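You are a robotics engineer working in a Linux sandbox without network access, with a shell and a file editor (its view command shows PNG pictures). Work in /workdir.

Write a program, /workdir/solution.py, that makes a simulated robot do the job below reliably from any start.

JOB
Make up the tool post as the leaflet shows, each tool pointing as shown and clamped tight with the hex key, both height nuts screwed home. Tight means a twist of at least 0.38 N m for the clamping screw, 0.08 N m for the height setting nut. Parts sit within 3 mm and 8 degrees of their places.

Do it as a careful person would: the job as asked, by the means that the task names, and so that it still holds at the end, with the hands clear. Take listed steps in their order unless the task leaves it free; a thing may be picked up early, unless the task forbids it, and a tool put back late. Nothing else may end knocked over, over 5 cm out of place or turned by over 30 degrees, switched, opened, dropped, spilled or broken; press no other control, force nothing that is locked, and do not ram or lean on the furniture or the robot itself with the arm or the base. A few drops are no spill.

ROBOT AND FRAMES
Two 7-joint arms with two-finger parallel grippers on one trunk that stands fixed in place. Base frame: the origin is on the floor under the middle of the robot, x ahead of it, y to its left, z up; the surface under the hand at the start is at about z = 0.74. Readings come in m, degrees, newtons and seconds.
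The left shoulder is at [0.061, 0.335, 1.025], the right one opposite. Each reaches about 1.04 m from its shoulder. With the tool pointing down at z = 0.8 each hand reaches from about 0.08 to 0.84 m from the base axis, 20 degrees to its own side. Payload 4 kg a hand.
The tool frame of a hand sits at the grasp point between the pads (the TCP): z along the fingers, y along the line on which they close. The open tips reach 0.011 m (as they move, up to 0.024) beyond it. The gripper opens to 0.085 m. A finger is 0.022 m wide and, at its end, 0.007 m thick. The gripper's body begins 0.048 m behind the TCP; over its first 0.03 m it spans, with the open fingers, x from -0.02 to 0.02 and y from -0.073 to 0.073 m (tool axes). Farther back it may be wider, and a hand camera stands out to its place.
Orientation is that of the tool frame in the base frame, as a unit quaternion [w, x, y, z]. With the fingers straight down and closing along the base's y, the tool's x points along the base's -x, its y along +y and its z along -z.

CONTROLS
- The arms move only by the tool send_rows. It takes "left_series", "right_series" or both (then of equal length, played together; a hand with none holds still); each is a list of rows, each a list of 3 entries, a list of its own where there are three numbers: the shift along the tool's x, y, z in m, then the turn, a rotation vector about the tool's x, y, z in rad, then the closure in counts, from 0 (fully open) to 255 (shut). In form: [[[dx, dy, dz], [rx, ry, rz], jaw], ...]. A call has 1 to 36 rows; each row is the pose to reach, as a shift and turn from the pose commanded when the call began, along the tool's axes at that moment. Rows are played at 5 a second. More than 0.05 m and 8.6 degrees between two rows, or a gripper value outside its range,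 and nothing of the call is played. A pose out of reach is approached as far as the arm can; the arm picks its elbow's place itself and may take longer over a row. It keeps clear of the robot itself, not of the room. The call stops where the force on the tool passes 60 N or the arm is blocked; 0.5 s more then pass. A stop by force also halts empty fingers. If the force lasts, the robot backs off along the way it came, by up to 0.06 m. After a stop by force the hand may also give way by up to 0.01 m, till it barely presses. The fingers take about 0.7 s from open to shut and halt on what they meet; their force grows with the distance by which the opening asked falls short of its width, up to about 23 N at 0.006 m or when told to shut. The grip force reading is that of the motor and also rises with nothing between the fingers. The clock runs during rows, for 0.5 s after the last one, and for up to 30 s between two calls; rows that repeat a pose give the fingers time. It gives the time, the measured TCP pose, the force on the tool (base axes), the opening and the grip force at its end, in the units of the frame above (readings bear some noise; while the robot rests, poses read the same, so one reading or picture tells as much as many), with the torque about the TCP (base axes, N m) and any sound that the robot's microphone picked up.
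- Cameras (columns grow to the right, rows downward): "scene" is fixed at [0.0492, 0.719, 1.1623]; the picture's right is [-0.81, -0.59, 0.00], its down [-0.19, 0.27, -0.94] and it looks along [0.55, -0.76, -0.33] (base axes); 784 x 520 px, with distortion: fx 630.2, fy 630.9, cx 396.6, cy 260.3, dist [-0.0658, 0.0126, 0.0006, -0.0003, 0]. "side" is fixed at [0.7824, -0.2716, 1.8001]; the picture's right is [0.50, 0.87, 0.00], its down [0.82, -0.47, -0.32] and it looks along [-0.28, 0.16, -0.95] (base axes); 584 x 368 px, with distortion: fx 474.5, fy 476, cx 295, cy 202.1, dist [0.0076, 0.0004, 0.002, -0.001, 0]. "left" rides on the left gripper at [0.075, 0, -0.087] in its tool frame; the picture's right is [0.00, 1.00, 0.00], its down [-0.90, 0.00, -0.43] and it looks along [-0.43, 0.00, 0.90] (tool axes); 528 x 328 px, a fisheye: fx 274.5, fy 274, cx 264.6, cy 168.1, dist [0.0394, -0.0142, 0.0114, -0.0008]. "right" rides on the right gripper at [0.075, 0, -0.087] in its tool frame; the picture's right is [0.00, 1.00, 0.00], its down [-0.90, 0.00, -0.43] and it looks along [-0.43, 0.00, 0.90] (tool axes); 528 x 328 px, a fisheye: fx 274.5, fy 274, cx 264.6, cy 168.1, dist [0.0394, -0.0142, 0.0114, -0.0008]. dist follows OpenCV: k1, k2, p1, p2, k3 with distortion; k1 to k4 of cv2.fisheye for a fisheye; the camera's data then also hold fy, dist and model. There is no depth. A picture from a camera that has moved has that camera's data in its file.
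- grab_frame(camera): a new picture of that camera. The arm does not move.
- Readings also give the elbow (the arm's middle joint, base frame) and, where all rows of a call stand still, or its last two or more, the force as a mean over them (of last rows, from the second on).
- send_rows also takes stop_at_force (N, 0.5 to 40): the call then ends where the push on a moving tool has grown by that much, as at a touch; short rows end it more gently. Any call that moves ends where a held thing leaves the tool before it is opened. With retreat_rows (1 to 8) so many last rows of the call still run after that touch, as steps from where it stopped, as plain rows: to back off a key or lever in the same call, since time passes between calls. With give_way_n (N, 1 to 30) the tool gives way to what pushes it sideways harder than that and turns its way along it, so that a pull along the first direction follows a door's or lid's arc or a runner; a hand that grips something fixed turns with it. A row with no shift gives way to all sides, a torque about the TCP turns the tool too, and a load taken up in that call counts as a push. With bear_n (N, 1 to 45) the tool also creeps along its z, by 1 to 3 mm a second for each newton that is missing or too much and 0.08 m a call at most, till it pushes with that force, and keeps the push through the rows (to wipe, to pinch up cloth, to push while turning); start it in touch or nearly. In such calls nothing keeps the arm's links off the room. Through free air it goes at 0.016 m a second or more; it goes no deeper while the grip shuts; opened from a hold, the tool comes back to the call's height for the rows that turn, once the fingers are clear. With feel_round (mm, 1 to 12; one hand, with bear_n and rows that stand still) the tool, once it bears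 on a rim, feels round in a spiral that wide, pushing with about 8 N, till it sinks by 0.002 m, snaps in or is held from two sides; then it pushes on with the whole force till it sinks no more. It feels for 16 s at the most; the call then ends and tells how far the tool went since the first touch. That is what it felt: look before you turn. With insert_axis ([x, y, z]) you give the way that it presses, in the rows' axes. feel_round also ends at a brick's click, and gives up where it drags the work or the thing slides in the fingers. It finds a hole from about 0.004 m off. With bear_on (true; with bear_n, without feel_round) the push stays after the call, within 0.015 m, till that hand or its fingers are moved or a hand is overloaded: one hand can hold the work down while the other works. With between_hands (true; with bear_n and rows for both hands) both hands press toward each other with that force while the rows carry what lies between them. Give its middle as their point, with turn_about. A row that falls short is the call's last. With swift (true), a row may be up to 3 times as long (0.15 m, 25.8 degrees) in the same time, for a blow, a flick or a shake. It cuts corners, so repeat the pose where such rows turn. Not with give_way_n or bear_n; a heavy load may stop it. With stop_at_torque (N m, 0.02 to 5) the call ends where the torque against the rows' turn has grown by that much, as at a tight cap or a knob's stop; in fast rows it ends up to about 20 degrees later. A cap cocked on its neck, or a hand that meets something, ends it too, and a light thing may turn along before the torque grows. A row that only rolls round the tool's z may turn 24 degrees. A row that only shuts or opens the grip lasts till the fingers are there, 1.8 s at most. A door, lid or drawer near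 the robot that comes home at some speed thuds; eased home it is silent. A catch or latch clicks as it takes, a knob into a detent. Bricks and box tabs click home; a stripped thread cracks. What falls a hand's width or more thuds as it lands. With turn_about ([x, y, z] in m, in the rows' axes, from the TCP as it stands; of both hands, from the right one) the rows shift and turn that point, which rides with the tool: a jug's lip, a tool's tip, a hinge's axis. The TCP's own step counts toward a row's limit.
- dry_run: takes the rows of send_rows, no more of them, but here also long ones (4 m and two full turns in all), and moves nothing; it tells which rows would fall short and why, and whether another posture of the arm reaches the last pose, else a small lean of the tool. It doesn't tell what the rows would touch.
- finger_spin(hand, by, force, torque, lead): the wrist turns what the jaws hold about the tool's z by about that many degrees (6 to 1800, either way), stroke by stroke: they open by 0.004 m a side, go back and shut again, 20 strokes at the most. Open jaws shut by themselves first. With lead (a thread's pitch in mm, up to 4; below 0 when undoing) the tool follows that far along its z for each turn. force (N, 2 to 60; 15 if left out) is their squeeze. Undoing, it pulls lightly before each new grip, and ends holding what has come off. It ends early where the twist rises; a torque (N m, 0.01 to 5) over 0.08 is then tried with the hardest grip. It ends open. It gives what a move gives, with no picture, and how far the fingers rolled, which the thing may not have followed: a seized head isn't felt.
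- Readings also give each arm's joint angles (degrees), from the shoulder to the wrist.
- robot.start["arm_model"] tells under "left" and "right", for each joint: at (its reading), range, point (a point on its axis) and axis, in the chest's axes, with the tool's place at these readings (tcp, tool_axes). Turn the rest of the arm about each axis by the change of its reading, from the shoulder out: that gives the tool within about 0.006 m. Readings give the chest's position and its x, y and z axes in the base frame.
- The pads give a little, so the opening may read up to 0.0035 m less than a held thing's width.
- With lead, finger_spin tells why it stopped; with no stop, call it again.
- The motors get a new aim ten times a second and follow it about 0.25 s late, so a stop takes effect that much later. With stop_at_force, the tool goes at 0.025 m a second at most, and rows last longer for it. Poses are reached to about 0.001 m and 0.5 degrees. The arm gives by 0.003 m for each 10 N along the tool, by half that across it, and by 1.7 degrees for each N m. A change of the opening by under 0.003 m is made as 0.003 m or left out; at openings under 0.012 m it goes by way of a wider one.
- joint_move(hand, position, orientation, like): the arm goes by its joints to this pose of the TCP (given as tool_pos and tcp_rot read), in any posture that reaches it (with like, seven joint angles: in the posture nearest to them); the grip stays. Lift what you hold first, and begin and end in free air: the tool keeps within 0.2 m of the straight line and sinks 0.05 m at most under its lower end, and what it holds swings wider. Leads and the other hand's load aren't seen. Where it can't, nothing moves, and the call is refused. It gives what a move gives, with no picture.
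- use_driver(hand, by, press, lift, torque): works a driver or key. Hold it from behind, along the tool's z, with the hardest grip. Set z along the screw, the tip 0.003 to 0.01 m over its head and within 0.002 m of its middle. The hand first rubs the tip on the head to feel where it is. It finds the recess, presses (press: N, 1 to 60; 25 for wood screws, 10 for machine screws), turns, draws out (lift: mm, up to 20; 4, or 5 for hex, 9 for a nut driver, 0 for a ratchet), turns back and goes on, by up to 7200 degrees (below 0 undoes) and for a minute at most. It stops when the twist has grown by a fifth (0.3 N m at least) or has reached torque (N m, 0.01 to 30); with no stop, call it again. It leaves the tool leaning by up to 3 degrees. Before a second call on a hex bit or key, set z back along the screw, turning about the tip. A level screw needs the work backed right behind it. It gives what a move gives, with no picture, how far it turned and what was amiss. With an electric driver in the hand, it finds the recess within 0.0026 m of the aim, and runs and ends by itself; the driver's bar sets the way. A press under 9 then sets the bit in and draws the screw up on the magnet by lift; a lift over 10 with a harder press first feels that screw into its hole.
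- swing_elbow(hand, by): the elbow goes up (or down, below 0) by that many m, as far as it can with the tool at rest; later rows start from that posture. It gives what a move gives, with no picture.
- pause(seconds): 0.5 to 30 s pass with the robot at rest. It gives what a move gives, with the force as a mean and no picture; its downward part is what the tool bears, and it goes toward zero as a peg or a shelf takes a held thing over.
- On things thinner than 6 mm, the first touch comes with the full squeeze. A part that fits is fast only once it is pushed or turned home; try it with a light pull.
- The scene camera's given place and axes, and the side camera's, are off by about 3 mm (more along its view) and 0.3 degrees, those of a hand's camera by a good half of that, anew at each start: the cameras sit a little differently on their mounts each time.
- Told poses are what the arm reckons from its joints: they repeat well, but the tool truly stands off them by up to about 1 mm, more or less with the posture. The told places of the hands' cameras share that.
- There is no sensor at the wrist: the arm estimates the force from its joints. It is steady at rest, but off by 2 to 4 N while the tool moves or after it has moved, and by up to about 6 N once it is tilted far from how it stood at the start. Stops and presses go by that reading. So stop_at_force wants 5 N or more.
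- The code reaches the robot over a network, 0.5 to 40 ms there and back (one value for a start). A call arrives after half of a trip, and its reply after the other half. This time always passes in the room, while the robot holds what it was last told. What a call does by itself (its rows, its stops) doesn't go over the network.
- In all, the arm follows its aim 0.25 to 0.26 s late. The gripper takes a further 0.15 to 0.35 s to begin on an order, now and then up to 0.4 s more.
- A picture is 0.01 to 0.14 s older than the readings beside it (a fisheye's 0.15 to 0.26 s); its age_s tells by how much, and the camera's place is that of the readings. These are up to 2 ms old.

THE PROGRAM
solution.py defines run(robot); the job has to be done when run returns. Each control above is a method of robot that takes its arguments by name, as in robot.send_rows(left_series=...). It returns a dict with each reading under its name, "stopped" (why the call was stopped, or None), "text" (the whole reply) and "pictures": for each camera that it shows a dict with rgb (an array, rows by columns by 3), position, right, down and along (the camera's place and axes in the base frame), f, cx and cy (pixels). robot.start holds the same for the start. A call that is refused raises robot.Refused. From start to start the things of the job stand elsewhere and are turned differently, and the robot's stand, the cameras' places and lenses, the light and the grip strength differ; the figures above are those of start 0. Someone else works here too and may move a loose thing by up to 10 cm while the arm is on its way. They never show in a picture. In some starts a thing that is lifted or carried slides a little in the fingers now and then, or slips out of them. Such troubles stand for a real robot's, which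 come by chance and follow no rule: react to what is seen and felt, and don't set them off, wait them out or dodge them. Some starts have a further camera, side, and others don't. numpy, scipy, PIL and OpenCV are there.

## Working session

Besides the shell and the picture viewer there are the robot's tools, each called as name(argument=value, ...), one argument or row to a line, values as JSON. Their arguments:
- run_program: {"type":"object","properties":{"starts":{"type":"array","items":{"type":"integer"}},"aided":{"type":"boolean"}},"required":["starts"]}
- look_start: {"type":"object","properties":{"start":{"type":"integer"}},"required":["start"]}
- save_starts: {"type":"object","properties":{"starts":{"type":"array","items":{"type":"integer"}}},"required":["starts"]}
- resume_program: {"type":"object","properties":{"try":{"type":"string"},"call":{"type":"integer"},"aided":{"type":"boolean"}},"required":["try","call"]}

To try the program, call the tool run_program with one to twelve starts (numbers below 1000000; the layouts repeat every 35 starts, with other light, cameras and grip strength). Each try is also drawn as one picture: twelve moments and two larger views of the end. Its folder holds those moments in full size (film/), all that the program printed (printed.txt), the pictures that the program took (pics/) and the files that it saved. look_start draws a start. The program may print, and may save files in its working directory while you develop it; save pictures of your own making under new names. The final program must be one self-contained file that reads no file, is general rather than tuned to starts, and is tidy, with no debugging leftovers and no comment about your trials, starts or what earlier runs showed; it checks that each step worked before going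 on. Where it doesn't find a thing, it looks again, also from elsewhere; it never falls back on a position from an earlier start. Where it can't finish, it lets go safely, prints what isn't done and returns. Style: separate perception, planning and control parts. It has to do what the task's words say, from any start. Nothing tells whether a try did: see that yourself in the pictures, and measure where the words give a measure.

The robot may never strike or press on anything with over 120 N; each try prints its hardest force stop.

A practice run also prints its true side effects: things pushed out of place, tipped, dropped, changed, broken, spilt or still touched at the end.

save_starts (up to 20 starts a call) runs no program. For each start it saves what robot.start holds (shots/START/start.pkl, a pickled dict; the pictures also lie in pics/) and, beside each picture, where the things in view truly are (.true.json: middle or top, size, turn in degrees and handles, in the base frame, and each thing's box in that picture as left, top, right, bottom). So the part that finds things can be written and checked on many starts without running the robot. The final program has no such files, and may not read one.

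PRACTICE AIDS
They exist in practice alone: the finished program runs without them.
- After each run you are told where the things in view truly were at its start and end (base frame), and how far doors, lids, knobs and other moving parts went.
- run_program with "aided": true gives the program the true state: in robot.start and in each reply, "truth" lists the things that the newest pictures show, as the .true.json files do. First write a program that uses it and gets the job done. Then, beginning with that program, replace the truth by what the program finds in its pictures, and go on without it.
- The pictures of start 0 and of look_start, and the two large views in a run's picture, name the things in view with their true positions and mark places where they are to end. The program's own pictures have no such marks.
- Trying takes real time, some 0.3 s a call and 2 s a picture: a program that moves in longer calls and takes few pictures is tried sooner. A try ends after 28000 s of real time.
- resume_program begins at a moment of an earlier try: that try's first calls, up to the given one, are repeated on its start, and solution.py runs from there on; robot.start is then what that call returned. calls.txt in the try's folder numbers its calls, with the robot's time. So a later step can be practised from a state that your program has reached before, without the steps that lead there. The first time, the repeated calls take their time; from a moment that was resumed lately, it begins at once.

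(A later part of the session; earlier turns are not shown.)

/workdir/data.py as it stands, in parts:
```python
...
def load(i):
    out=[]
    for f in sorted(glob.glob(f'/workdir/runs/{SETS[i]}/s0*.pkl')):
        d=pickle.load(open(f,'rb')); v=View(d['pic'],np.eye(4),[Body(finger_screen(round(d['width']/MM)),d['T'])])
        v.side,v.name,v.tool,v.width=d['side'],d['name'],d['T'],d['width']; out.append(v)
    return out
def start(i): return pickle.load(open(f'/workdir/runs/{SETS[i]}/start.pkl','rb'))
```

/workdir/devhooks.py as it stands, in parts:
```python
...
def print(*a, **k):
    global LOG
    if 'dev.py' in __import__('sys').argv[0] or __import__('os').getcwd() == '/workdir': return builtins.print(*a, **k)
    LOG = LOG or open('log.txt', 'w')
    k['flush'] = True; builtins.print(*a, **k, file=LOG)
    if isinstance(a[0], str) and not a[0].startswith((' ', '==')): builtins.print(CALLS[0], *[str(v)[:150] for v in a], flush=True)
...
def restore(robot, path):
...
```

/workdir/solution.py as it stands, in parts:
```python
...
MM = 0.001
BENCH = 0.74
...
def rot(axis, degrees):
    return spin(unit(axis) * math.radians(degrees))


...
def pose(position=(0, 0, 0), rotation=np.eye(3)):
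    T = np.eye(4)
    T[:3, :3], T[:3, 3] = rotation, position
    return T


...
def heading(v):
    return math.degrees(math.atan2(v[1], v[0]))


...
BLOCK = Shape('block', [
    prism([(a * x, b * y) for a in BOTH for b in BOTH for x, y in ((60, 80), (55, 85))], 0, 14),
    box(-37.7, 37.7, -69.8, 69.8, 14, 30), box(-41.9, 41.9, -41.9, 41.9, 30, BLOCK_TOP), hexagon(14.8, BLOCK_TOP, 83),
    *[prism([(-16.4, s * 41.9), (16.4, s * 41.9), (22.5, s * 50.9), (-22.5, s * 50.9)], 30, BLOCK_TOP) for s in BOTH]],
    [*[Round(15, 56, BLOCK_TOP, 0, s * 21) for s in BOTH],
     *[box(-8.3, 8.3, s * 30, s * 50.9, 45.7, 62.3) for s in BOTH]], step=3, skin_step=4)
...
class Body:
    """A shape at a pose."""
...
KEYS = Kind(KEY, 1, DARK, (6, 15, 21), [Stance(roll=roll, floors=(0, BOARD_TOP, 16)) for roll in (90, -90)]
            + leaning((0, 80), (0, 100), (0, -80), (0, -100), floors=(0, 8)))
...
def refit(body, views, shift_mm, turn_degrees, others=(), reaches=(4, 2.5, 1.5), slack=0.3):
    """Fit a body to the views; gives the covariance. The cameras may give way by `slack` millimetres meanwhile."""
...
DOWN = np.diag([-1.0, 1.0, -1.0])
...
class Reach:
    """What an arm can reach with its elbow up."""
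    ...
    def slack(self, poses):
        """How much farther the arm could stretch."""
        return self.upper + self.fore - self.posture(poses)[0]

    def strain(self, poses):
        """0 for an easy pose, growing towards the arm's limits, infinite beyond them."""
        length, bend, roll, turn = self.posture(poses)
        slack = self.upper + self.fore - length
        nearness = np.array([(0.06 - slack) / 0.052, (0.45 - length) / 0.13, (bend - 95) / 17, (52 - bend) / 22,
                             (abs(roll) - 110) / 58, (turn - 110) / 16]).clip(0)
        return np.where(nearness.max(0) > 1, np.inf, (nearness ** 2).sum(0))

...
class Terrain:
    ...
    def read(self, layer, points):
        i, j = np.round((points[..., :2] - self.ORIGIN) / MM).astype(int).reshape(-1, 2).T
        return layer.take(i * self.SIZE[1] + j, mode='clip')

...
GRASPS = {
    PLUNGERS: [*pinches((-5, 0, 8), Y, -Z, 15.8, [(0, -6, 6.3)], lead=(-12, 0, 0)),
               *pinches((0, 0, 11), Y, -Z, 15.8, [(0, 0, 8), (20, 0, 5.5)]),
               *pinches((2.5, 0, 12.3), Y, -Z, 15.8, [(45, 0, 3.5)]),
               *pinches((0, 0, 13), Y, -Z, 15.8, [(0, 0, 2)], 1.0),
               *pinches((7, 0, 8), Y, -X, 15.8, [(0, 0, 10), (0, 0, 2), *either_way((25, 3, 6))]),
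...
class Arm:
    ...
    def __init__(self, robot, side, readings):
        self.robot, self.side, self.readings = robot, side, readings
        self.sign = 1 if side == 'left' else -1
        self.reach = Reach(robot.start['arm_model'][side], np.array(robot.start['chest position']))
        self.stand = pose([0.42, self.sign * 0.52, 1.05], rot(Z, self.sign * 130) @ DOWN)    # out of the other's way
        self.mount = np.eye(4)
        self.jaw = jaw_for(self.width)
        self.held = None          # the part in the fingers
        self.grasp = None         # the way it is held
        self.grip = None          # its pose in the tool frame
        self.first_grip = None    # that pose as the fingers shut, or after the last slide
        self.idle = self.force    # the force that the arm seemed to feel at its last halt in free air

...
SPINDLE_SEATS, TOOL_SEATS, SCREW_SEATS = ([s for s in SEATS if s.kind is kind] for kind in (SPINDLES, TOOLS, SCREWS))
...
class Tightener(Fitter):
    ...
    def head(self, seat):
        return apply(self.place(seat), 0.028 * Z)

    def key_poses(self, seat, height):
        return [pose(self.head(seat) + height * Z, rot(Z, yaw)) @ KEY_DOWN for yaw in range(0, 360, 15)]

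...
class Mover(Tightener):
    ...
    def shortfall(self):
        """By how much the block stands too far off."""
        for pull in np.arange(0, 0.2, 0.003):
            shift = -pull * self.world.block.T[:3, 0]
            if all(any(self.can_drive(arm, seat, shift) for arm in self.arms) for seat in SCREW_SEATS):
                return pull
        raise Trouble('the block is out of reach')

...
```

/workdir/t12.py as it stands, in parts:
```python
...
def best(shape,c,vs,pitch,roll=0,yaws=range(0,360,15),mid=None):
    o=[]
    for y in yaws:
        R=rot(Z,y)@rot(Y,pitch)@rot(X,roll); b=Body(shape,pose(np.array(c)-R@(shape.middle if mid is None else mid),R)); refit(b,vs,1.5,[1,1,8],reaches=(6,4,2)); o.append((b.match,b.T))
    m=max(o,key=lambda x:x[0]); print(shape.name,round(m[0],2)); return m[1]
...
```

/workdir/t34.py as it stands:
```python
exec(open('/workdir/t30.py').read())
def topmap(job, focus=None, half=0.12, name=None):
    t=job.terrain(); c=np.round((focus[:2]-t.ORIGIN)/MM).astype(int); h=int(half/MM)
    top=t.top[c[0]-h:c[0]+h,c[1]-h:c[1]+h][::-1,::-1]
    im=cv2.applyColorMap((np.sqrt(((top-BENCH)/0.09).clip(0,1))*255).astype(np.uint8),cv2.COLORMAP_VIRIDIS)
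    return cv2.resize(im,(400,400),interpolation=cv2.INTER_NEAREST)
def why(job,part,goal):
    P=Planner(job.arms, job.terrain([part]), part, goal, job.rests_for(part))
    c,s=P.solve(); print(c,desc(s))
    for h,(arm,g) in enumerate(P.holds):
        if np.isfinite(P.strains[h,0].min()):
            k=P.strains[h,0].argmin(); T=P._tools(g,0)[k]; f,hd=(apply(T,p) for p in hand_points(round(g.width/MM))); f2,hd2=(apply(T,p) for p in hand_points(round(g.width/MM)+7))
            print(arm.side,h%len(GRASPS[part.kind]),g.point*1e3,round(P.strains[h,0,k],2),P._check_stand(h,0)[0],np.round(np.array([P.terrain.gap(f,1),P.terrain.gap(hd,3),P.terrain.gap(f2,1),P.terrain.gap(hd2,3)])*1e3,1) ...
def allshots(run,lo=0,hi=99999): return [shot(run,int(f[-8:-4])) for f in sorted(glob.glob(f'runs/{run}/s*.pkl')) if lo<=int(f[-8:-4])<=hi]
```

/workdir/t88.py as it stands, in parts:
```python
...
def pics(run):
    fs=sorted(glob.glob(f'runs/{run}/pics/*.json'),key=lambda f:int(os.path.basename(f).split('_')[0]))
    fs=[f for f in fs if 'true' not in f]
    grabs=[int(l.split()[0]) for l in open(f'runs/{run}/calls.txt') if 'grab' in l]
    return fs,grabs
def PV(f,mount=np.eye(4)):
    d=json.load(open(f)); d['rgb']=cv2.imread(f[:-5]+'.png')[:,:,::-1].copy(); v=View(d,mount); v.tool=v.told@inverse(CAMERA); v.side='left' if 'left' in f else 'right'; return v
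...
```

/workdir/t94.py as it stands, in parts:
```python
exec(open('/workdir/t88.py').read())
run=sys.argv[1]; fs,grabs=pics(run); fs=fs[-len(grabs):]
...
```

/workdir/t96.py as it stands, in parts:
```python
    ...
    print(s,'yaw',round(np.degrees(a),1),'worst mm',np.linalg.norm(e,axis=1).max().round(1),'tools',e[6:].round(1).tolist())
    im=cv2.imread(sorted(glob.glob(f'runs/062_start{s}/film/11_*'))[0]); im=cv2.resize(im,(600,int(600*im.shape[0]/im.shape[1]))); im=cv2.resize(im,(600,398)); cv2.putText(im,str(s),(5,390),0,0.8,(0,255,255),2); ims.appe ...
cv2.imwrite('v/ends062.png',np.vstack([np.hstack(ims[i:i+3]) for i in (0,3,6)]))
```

View /workdir/v/a.png

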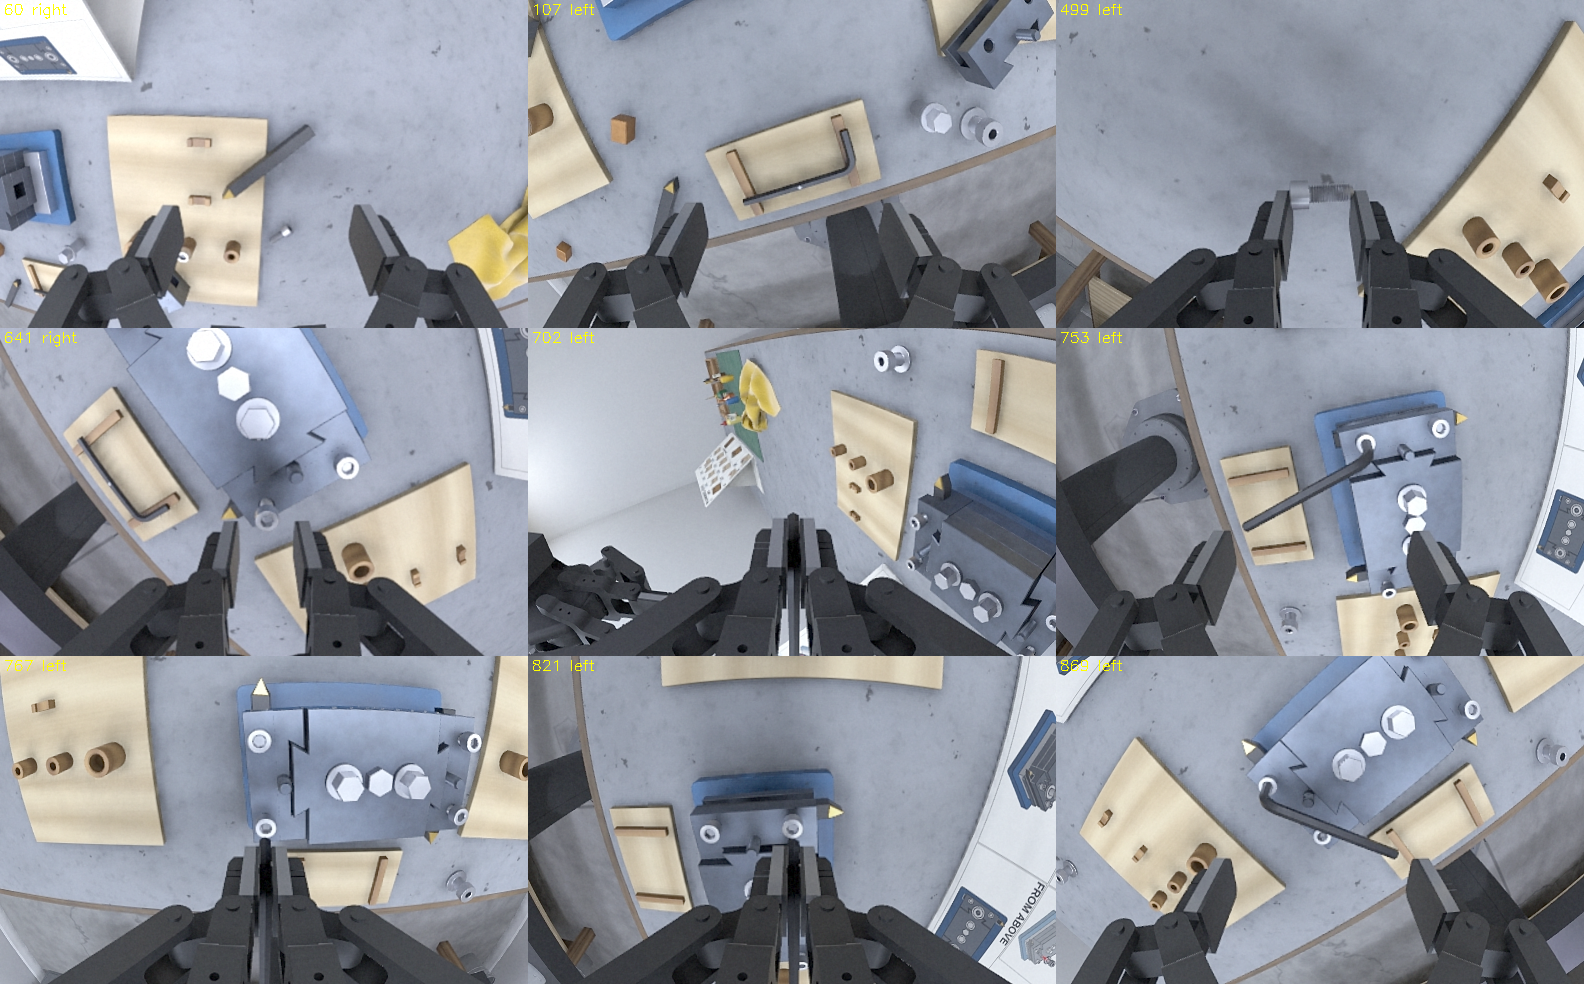

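```bash
cd /workdir; cat > t97.py <<'EOF'
exec(open('/workdir/t88.py').read())
class R: pass
r=R(); r.start=pickle.load(open('shots/157/start.pkl','rb'))
st=sorted(glob.glob('runs/061_start126/c*.state'))[-1][5:-6]
job=restore(None,st); w=job.world
for a in job.arms: a.reach=Reach(r.start['arm_model'][a.side],np.array(r.start['chest position']))
fs,grabs=pics('062_start157'); fs=fs[-len(grabs):]
for n in (*[g for g in grabs if 560<g<660],767,950):
    k=grabs.index(n); v=PV(fs[k]); best=None
    if np.linalg.norm(v.tool[:2,3]-[0.66,0.03])>0.14: continue
    for x in (0.645,0.655,0.665,0.675):
        for yaw in (0,4):
            b=Body(BLOCK,pose([x,0.032,BENCH],rot(Z,yaw))); refit(b,[v],(4,4,0.01),(0.01,0.01,2),(),(8,6,4,2.5,1.5),slack=0.2)
            if best is None or b.match>best.match: best=b
    w.block.T=best.T
    print(n,v.side,np.round(v.tool[:3,3],3),'block',np.round(best.T[:2,3],4),round(heading(best.T[:3,0]),1),round(best.match,2),'slack mm',[round(max(a.reach.slack(pose(job.head(s)+0.065*Z,DOWN)) for a in job.arms)/MM,1) for s in SCREW_SEATS],flush=True)
print([s.name for s in SCREW_SEATS], job.shortfall())
s=SCREW_SEATS[2]
for a in job.arms:
    T=np.array([T@GRASPS[KEYS][0].T for T in job.key_poses(s,0.005)]); T2=T.copy(); T2[:,2,3]+=0.015
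    print(a.side,np.maximum(a.reach.strain(T),a.reach.strain(T2)).min())
EOF
timeout 120 python3 t97.py 2>&1 | tail -24; grep -n "    def shove_block" -B2 -A48 solution.py
```

```text
579 right [ 0.69 -0.04  0.86] block [0.67 0.03] 0.8 0.44 slack mm [np.float64(84.3), np.float64(37.7), np.float64(13.3), np.float64(58.9)]
614 right [ 0.64 -0.06  0.84] block [0.67 0.03] 0.3 0.23 slack mm [np.float64(80.0), np.float64(33.0), np.float64(8.1), np.float64(53.6)]
620 left [ 0.55 -0.03  0.93] block [0.68 0.03] 3.2 0.59 slack mm [np.float64(78.7), np.float64(32.9), np.float64(4.7), np.float64(51.5)]
623 left [0.6  0.09 0.93] block [0.68 0.03] 3.3 0.54 slack mm [np.float64(78.5), np.float64(32.8), np.float64(5.1), np.float64(51.9)]
626 left [ 0.64 -0.03  0.93] block [0.68 0.03] 3.1 0.51 slack mm [np.float64(79.1), np.float64(33.3), np.float64(5.3), np.float64(52.0)]
629 left [0.64 0.09 0.93] block [0.68 0.03] 3.2 0.54 slack mm [np.float64(79.1), np.float64(33.3), np.float64(5.7), np.float64(52.4)]
634 right [ 0.65 -0.06  0.84] block [0.67 0.03] 3.3 0.29 slack mm [np.float64(80.0), np.float64(34.3), np.float64(5.5), np.float64(52.3)]
641 right [ 0.65 -0.04  0.87] block [0.67 0.03] 3.4 0.4 slack mm [np.float64(80.3), np.float64(34.7), np.float64(6.6), np.float64(53.3)]
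767 left [0.64 0.09 0.88] block [0.68 0.03] 3.3 0.54 slack mm [np.float64(79.5), np.float64(33.9), np.float64(5.9), np.float64(52.7)]
950 right [ 0.62 -0.05  0.85] block [0.67 0.03] 3.8 0.4 slack mm [np.float64(81.2), np.float64(35.7), np.float64(6.3), np.float64(53.2)]
['the near left screw', 'the far left screw', 'the far right screw', 'the near right screw'] 0.006
left inf
right inf
3264-        return arm, shifted(body.T, moved * face[:3, 0])
3265-
3266:    def shove_block(self, distance):
3267-        world = self.world
3268-        face = world.block.T @ pose(np.array([41.9, 0, BLOCK_TOP] if distance < 0 else [-41.9, 0, 52]) * MM)
3269-        _, T = self.shove(world.block, face, distance + math.copysign(GIVE, distance), 0.05, 22, 0.022 * (distance < 0))
3270-        world.move_block(T)
3271-        self.find_block_again(T[:3, 3])
3272-
3273-    def shove_rest(self, distance):
3274-        """Slide the key's rest, with the key on it, square to its long sides."""
3275-        world, rest = self.world, self.world.rest
3276-        across = rest.T @ pose(rotation=rot(Z, 90 * np.sign(rest.T[0, 1])))
3277-        arm, T = self.shove(rest, across @ pose([-0.035 * np.sign(distance), 0, 0.003]), distance, 0.05, 0)
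3278-        for part in self.loose():
3279-            if overlap(part, rest) > -0.003:
3280-                part.T = T @ inverse(rest.T) @ part.T
3281-        if world.key_home is not None:
3282-            world.key_home = T @ inverse(rest.T) @ world.key_home
3283-        rest.T = T
3284-        views = self.close_views(arm, rest.middle, 2, 0.22)
3285-        refit(rest, views, (4, 4, 0.1), (0, 0, 3), world.bodies([rest]), (9, 6, 3, 1.5))
3286-
3287-    def shortfall(self):
3288-        """By how much the block stands too far off."""
3289-        for pull in np.arange(0, 0.2, 0.003):
3290-            shift = -pull * self.world.block.T[:3, 0]
3291-            if all(any(self.can_drive(arm, seat, shift) for arm in self.arms) for seat in SCREW_SEATS):
3292-                return pull
3293-        raise Trouble('the block is out of reach')
3294-
3295-    def draw_in(self):
3296-        world = self.world
3297-        for _ in range(4):
3298-            if not self.shortfall():
3299-                return
3300-            pull = max(self.shortfall() + 0.008, 0.012)
3301-            zone = [Body(BLOCK, world.block.T @ pose(-d * X)) for d in np.arange(pull + 0.015, -0.03, -0.02)]
3302-            push = self.rest_shift(zone[0])
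3303-            if push:
3304-                zone += [Body(REST, shifted(world.rest.T, d * X)) for d in (-push - 0.01, 0.03)]
3305-            for part in self.loose():
3306-                if part.kind is not KEYS and not outside(apply(part.T, part.shape.skin), zone, 0.01).all():
3307-                    self.lay_aside(part, zone)
3308-            if push:
3309-                self.rest_home = world.rest.T if self.rest_home is None else self.rest_home
3310-                self.shove_rest(-push)
3311-            self.shove_block(-pull)
3312-        raise Trouble('the block did not come within reach')
3313-
3314-    def rest_shift(self, block):
```

```bash
cd /workdir; sed -n 3215,3265p solution.py; grep -n "    def strain" -A22 solution.py; grep -n "    def slack" -A10 solution.py; grep -n "^def plan_shove" -A40 solution.py; sed -n '575,620p' runs/062_start157/calls.txt | awk '{printf "%s:%s:%s ", $1,$2,$4}'
```

```text
        arm.grip = arm.first_grip = inverse(arm.grasp.T)
        arm.glide(turned(arm.T, spin(swing(arm.T[:3, 2], -Z)), tip), turn=1.5)
        for turn in (0, 3, -6, 3):
            arm.glide(turned(arm.T, rot(Z, turn), tip), turn=2)
            if not arm.move(0.012 * Z, step=0.002, stop_at_force=9):
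                break
        arm.move(0.012 * Z)

    def wrench(self, arm, axis):
        """Turn the key by its long arm until the screw holds against it; gives the twist that was felt."""
        start, width, idle = arm.T, arm.width, arm.force
        for turn in range(2, 76, 2):
            arm.glide(turned(start, rot(Z, -turn), axis), turn=1.5, rest=2)
            pried = np.clip((arm.width - width) / 0.0015, 0, 1)
            twist = np.cross(arm.T[:3, 3] - axis, arm.force - idle)[2] + pried * 0.018 * arm.reading('grasp_force')
            if twist > TIGHT or arm.roll > 172 or np.linalg.norm((arm.force - idle)[:2]) > 18:
                break
        for _ in range(8):
            arm.glide(turned(arm.T, rot(Z, 3), axis), turn=2, rest=2)
            if np.cross(arm.T[:3, 3] - axis, arm.force - idle)[2] < 0.12:
                break
        return twist


GIVE = 0.012    # by how much the arm lags behind while it slides the block


class Mover(Tightener):
    """Drawing the block within reach of an upright hand, and putting it back."""

    rest_home = None

    def shove(self, body, face, distance, width, tilt, depth=0.0):
        """Slide a body along the x axis of `face` with two fingers that bear on it there, `depth` above their tips."""
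        way = np.sign(distance)
        bearing = pose(np.array([-11 * way, 0, tip_reach(width / MM)]) * MM - depth * Z)
        touch = face @ pose(rotation=rot(Y, -tilt) @ DOWN) @ inverse(bearing)
        back, terrain = -way * 0.008 * face[:3, 0], self.terrain([body])
        choices = [(arm, shifted(touch @ pose(rotation=rot(Z, turn)), back)) for arm in self.arms for turn in (0, 180)]
        arm, start = min(choices, key=lambda choice: min(terrain.crowding(choice[1], width), 20) + sum(
            choice[0].reach.strain(shifted(choice[1], shift)) for shift in (0.03 * Z, distance * face[:3, 0])))
        self.go(arm, shifted(start, 0.03 * Z), width)
        if arm.push(start, 10, step=0.01) > 0.003:
            arm.move(0.03 * Z)
            raise Trouble(f'something is in the way of the hand by the {body.shape.name}')
        arm.glide(shifted(start, distance * face[:3, 0] - back), step=0.004, rest=5)
        moved = (arm.T - start)[:3, 3] @ face[:3, 0] - way * 0.008
        arm.move(2 * back + 0.004 * Z, step=0.005)
        arm.move(0.04 * Z)
        return arm, shifted(body.T, moved * face[:3, 0])

1558:    def strain(self, poses):
1559-        """0 for an easy pose, growing towards the arm's limits, infinite beyond them."""
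1560-        length, bend, roll, turn = self.posture(poses)
1561-        slack = self.upper + self.fore - length
1562-        nearness = np.array([(0.06 - slack) / 0.052, (0.45 - length) / 0.13, (bend - 95) / 17, (52 - bend) / 22,
1563-                             (abs(roll) - 110) / 58, (turn - 110) / 16]).clip(0)
1564-        return np.where(nearness.max(0) > 1, np.inf, (nearness ** 2).sum(0))
1565-
1566-    def line(self, start, goal, roll, step=0.045, turn=8.0):
1567-        """Poses on a straight way, rolling the way round that the last joint (now at `roll`) allows."""
1568-        leans = [swing(-Z, T[:3, 2]) for T in (start, goal)]
1569-        yaws = [heading(-(spin(-lean) @ T[:3, 0])) for lean, T in zip(leans, (start, goal))]
1570-        short = wrap(yaws[1] - yaws[0])
1571-        best = None
1572-        for by in (short, short - math.copysign(360, short)):
1573-            sweep = abs(by) + math.degrees(np.linalg.norm(leans[1] - leans[0]))
1574-            n = max(1, math.ceil(np.linalg.norm(goal[:3, 3] - start[:3, 3]) / step), math.ceil(sweep / turn))
1575-            poses = [pose(start[:3, 3] + t * (goal - start)[:3, 3],
1576-                          spin(leans[0] + t * (leans[1] - leans[0])) @ rot(Z, yaws[0] + t * by) @ DOWN)
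1577-                     for t in np.arange(n + 1) / n]
1578-            rolls = np.unwrap(np.r_[roll, self.posture(poses)[2]], period=360)[1:]
1579-            if best is None or abs(rolls[-1]) < abs(best[1][-1]):
1580-                best = poses[1:], rolls[1:]
1554:    def slack(self, poses):
1555-        """How much farther the arm could stretch."""
1556-        return self.upper + self.fore - self.posture(poses)[0]
1557-
1558-    def strain(self, poses):
1559-        """0 for an easy pose, growing towards the arm's limits, infinite beyond them."""
1560-        length, bend, roll, turn = self.posture(poses)
1561-        slack = self.upper + self.fore - length
1562-        nearness = np.array([(0.06 - slack) / 0.052, (0.45 - length) / 0.13, (bend - 95) / 17, (52 - bend) / 22,
1563-                             (abs(roll) - 110) / 58, (turn - 110) / 16]).clip(0)
1564-        return np.where(nearness.max(0) > 1, np.inf, (nearness ** 2).sum(0))
575:1565.0:grab_frame 576:1566.2:send_rows 577:1568.1:send_rows 578:1569.2:send_rows 579:1569.2:grab_frame 580:1570.9:send_rows 581:1572.2:send_rows 582:1573.5:send_rows 583:1574.7:send_rows 584:1575.8:send_rows 585:1578.9:send_rows 586:1639.3:finger_spin 587:1710.0:finger_spin 588:1786.6:finger_spin 589:1788.2:send_rows 590:1789.2:send_rows 591:1790.4:send_rows 592:1791.5:send_rows 593:1793.4:send_rows 594:1794.3:send_rows 595:1795.2:send_rows 596:1796.6:send_rows 597:1798.5:send_rows 598:1799.8:send_rows 599:1799.8:grab_frame 600:1800.6:send_rows 601:1803.3:send_rows 602:1804.4:send_rows 603:1804.4:grab_frame 604:1807.7:send_rows 605:1808.8:send_rows 606:1808.8:grab_frame 607:1810.8:send_rows 608:1812.0:send_rows 609:1814.7:send_rows 610:1814.7:grab_frame 611:1816.5:send_rows 612:1823.0:send_rows 613:1824.1:send_rows 614:1824.1:grab_frame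 615:1825.2:send_rows 616:1829.2:send_rows 617:1830.3:send_rows 618:1833.5:send_rows 619:1834.6:send_rows 620:1834.6:grab_frame 
```

```bash
cd /workdir; cat > t98.py <<'EOF'
exec(open('/workdir/t88.py').read())
rows=[]
for s in (142,145,148,151,154,160,163,166,169):
    run=f'062_start{s}'; fs,grabs=pics(run); fs=fs[-len(grabs):]; g=np.array(grabs)
    P=[json.load(open(f)) for f in fs]; z=np.array([p['position'][2] for p in P])
    k=0; ev=[]
    while k<len(g)-5:
        if g[k]>150 and np.ptp(z[k:k+4])<0.02 and abs(z[k]-0.965)<0.03 and (np.diff(g[k:k+4])<=4).all(): ev.append(k); k+=6
        else: k+=1
    print(s,[int(g[k]) for k in ev])
    for k in ev:
        t=[]
        for j in (k-1,k+5):
            im=cv2.imread(fs[min(j,len(fs)-1)][:-5]+'.png'); im=cv2.resize((255*(im/255.)**0.7).astype(np.uint8),(330,205),interpolation=cv2.INTER_AREA); cv2.putText(im,f'{s}:{g[min(j,len(g)-1)]}',(3,14),0,0.5,(0,0,255),2); t.append(im)
        rows.append(np.pad(np.hstack(t),((0,4),(0,10),(0,0))))
while len(rows)%3: rows.append(rows[0]*0)
cv2.imwrite('v/a.png',np.vstack([np.hstack(rows[i:i+3]) for i in range(0,len(rows),3)]))
EOF
timeout 200 python3 t98.py; cmp solution.py runs/062_start142/solution.py && echo "solution.py is the tested file"
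```

```text
142 [184, 625, 1113, 1147, 1272, 1307]
145 [313, 670]
148 [469, 571, 691]
151 []
154 []
160 [297, 548, 600]
163 [362, 564, 654, 680, 1062, 1176, 1203, 1231, 1256, 1362, 1389, 1454]
166 [332, 375, 510, 545, 572, 592, 831]
169 []
solution.py is the tested file
```

View /workdir/v/a.png

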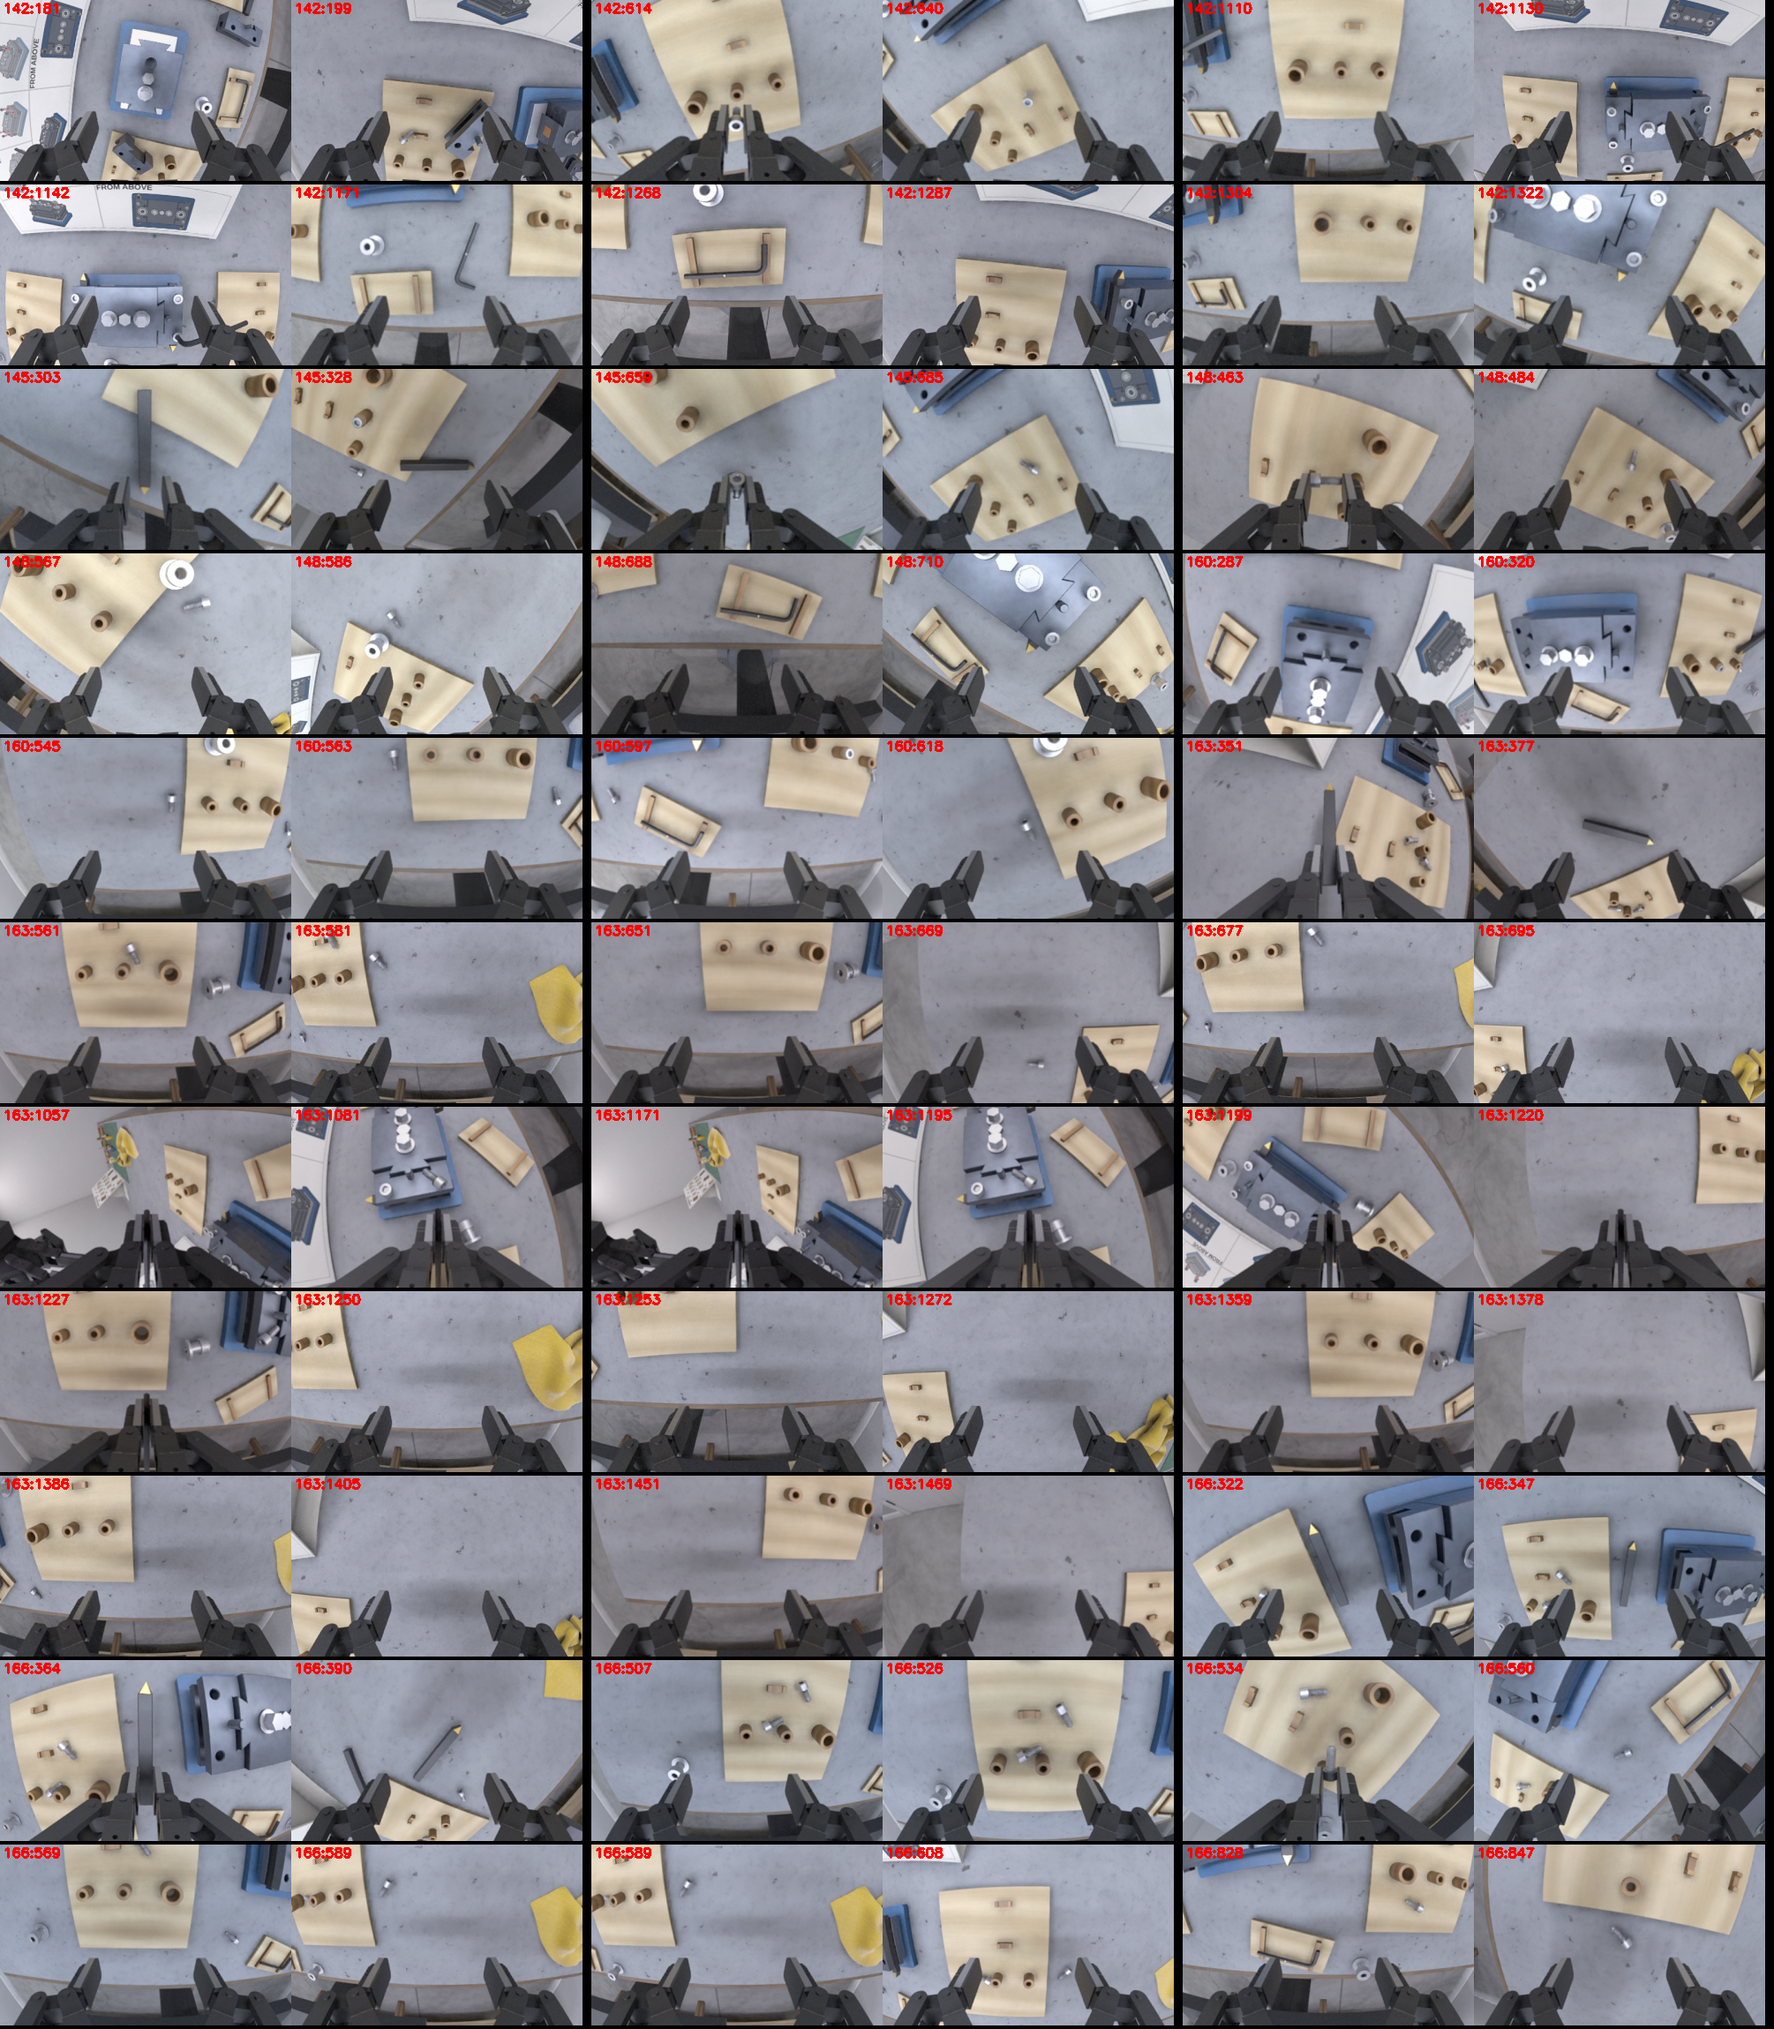

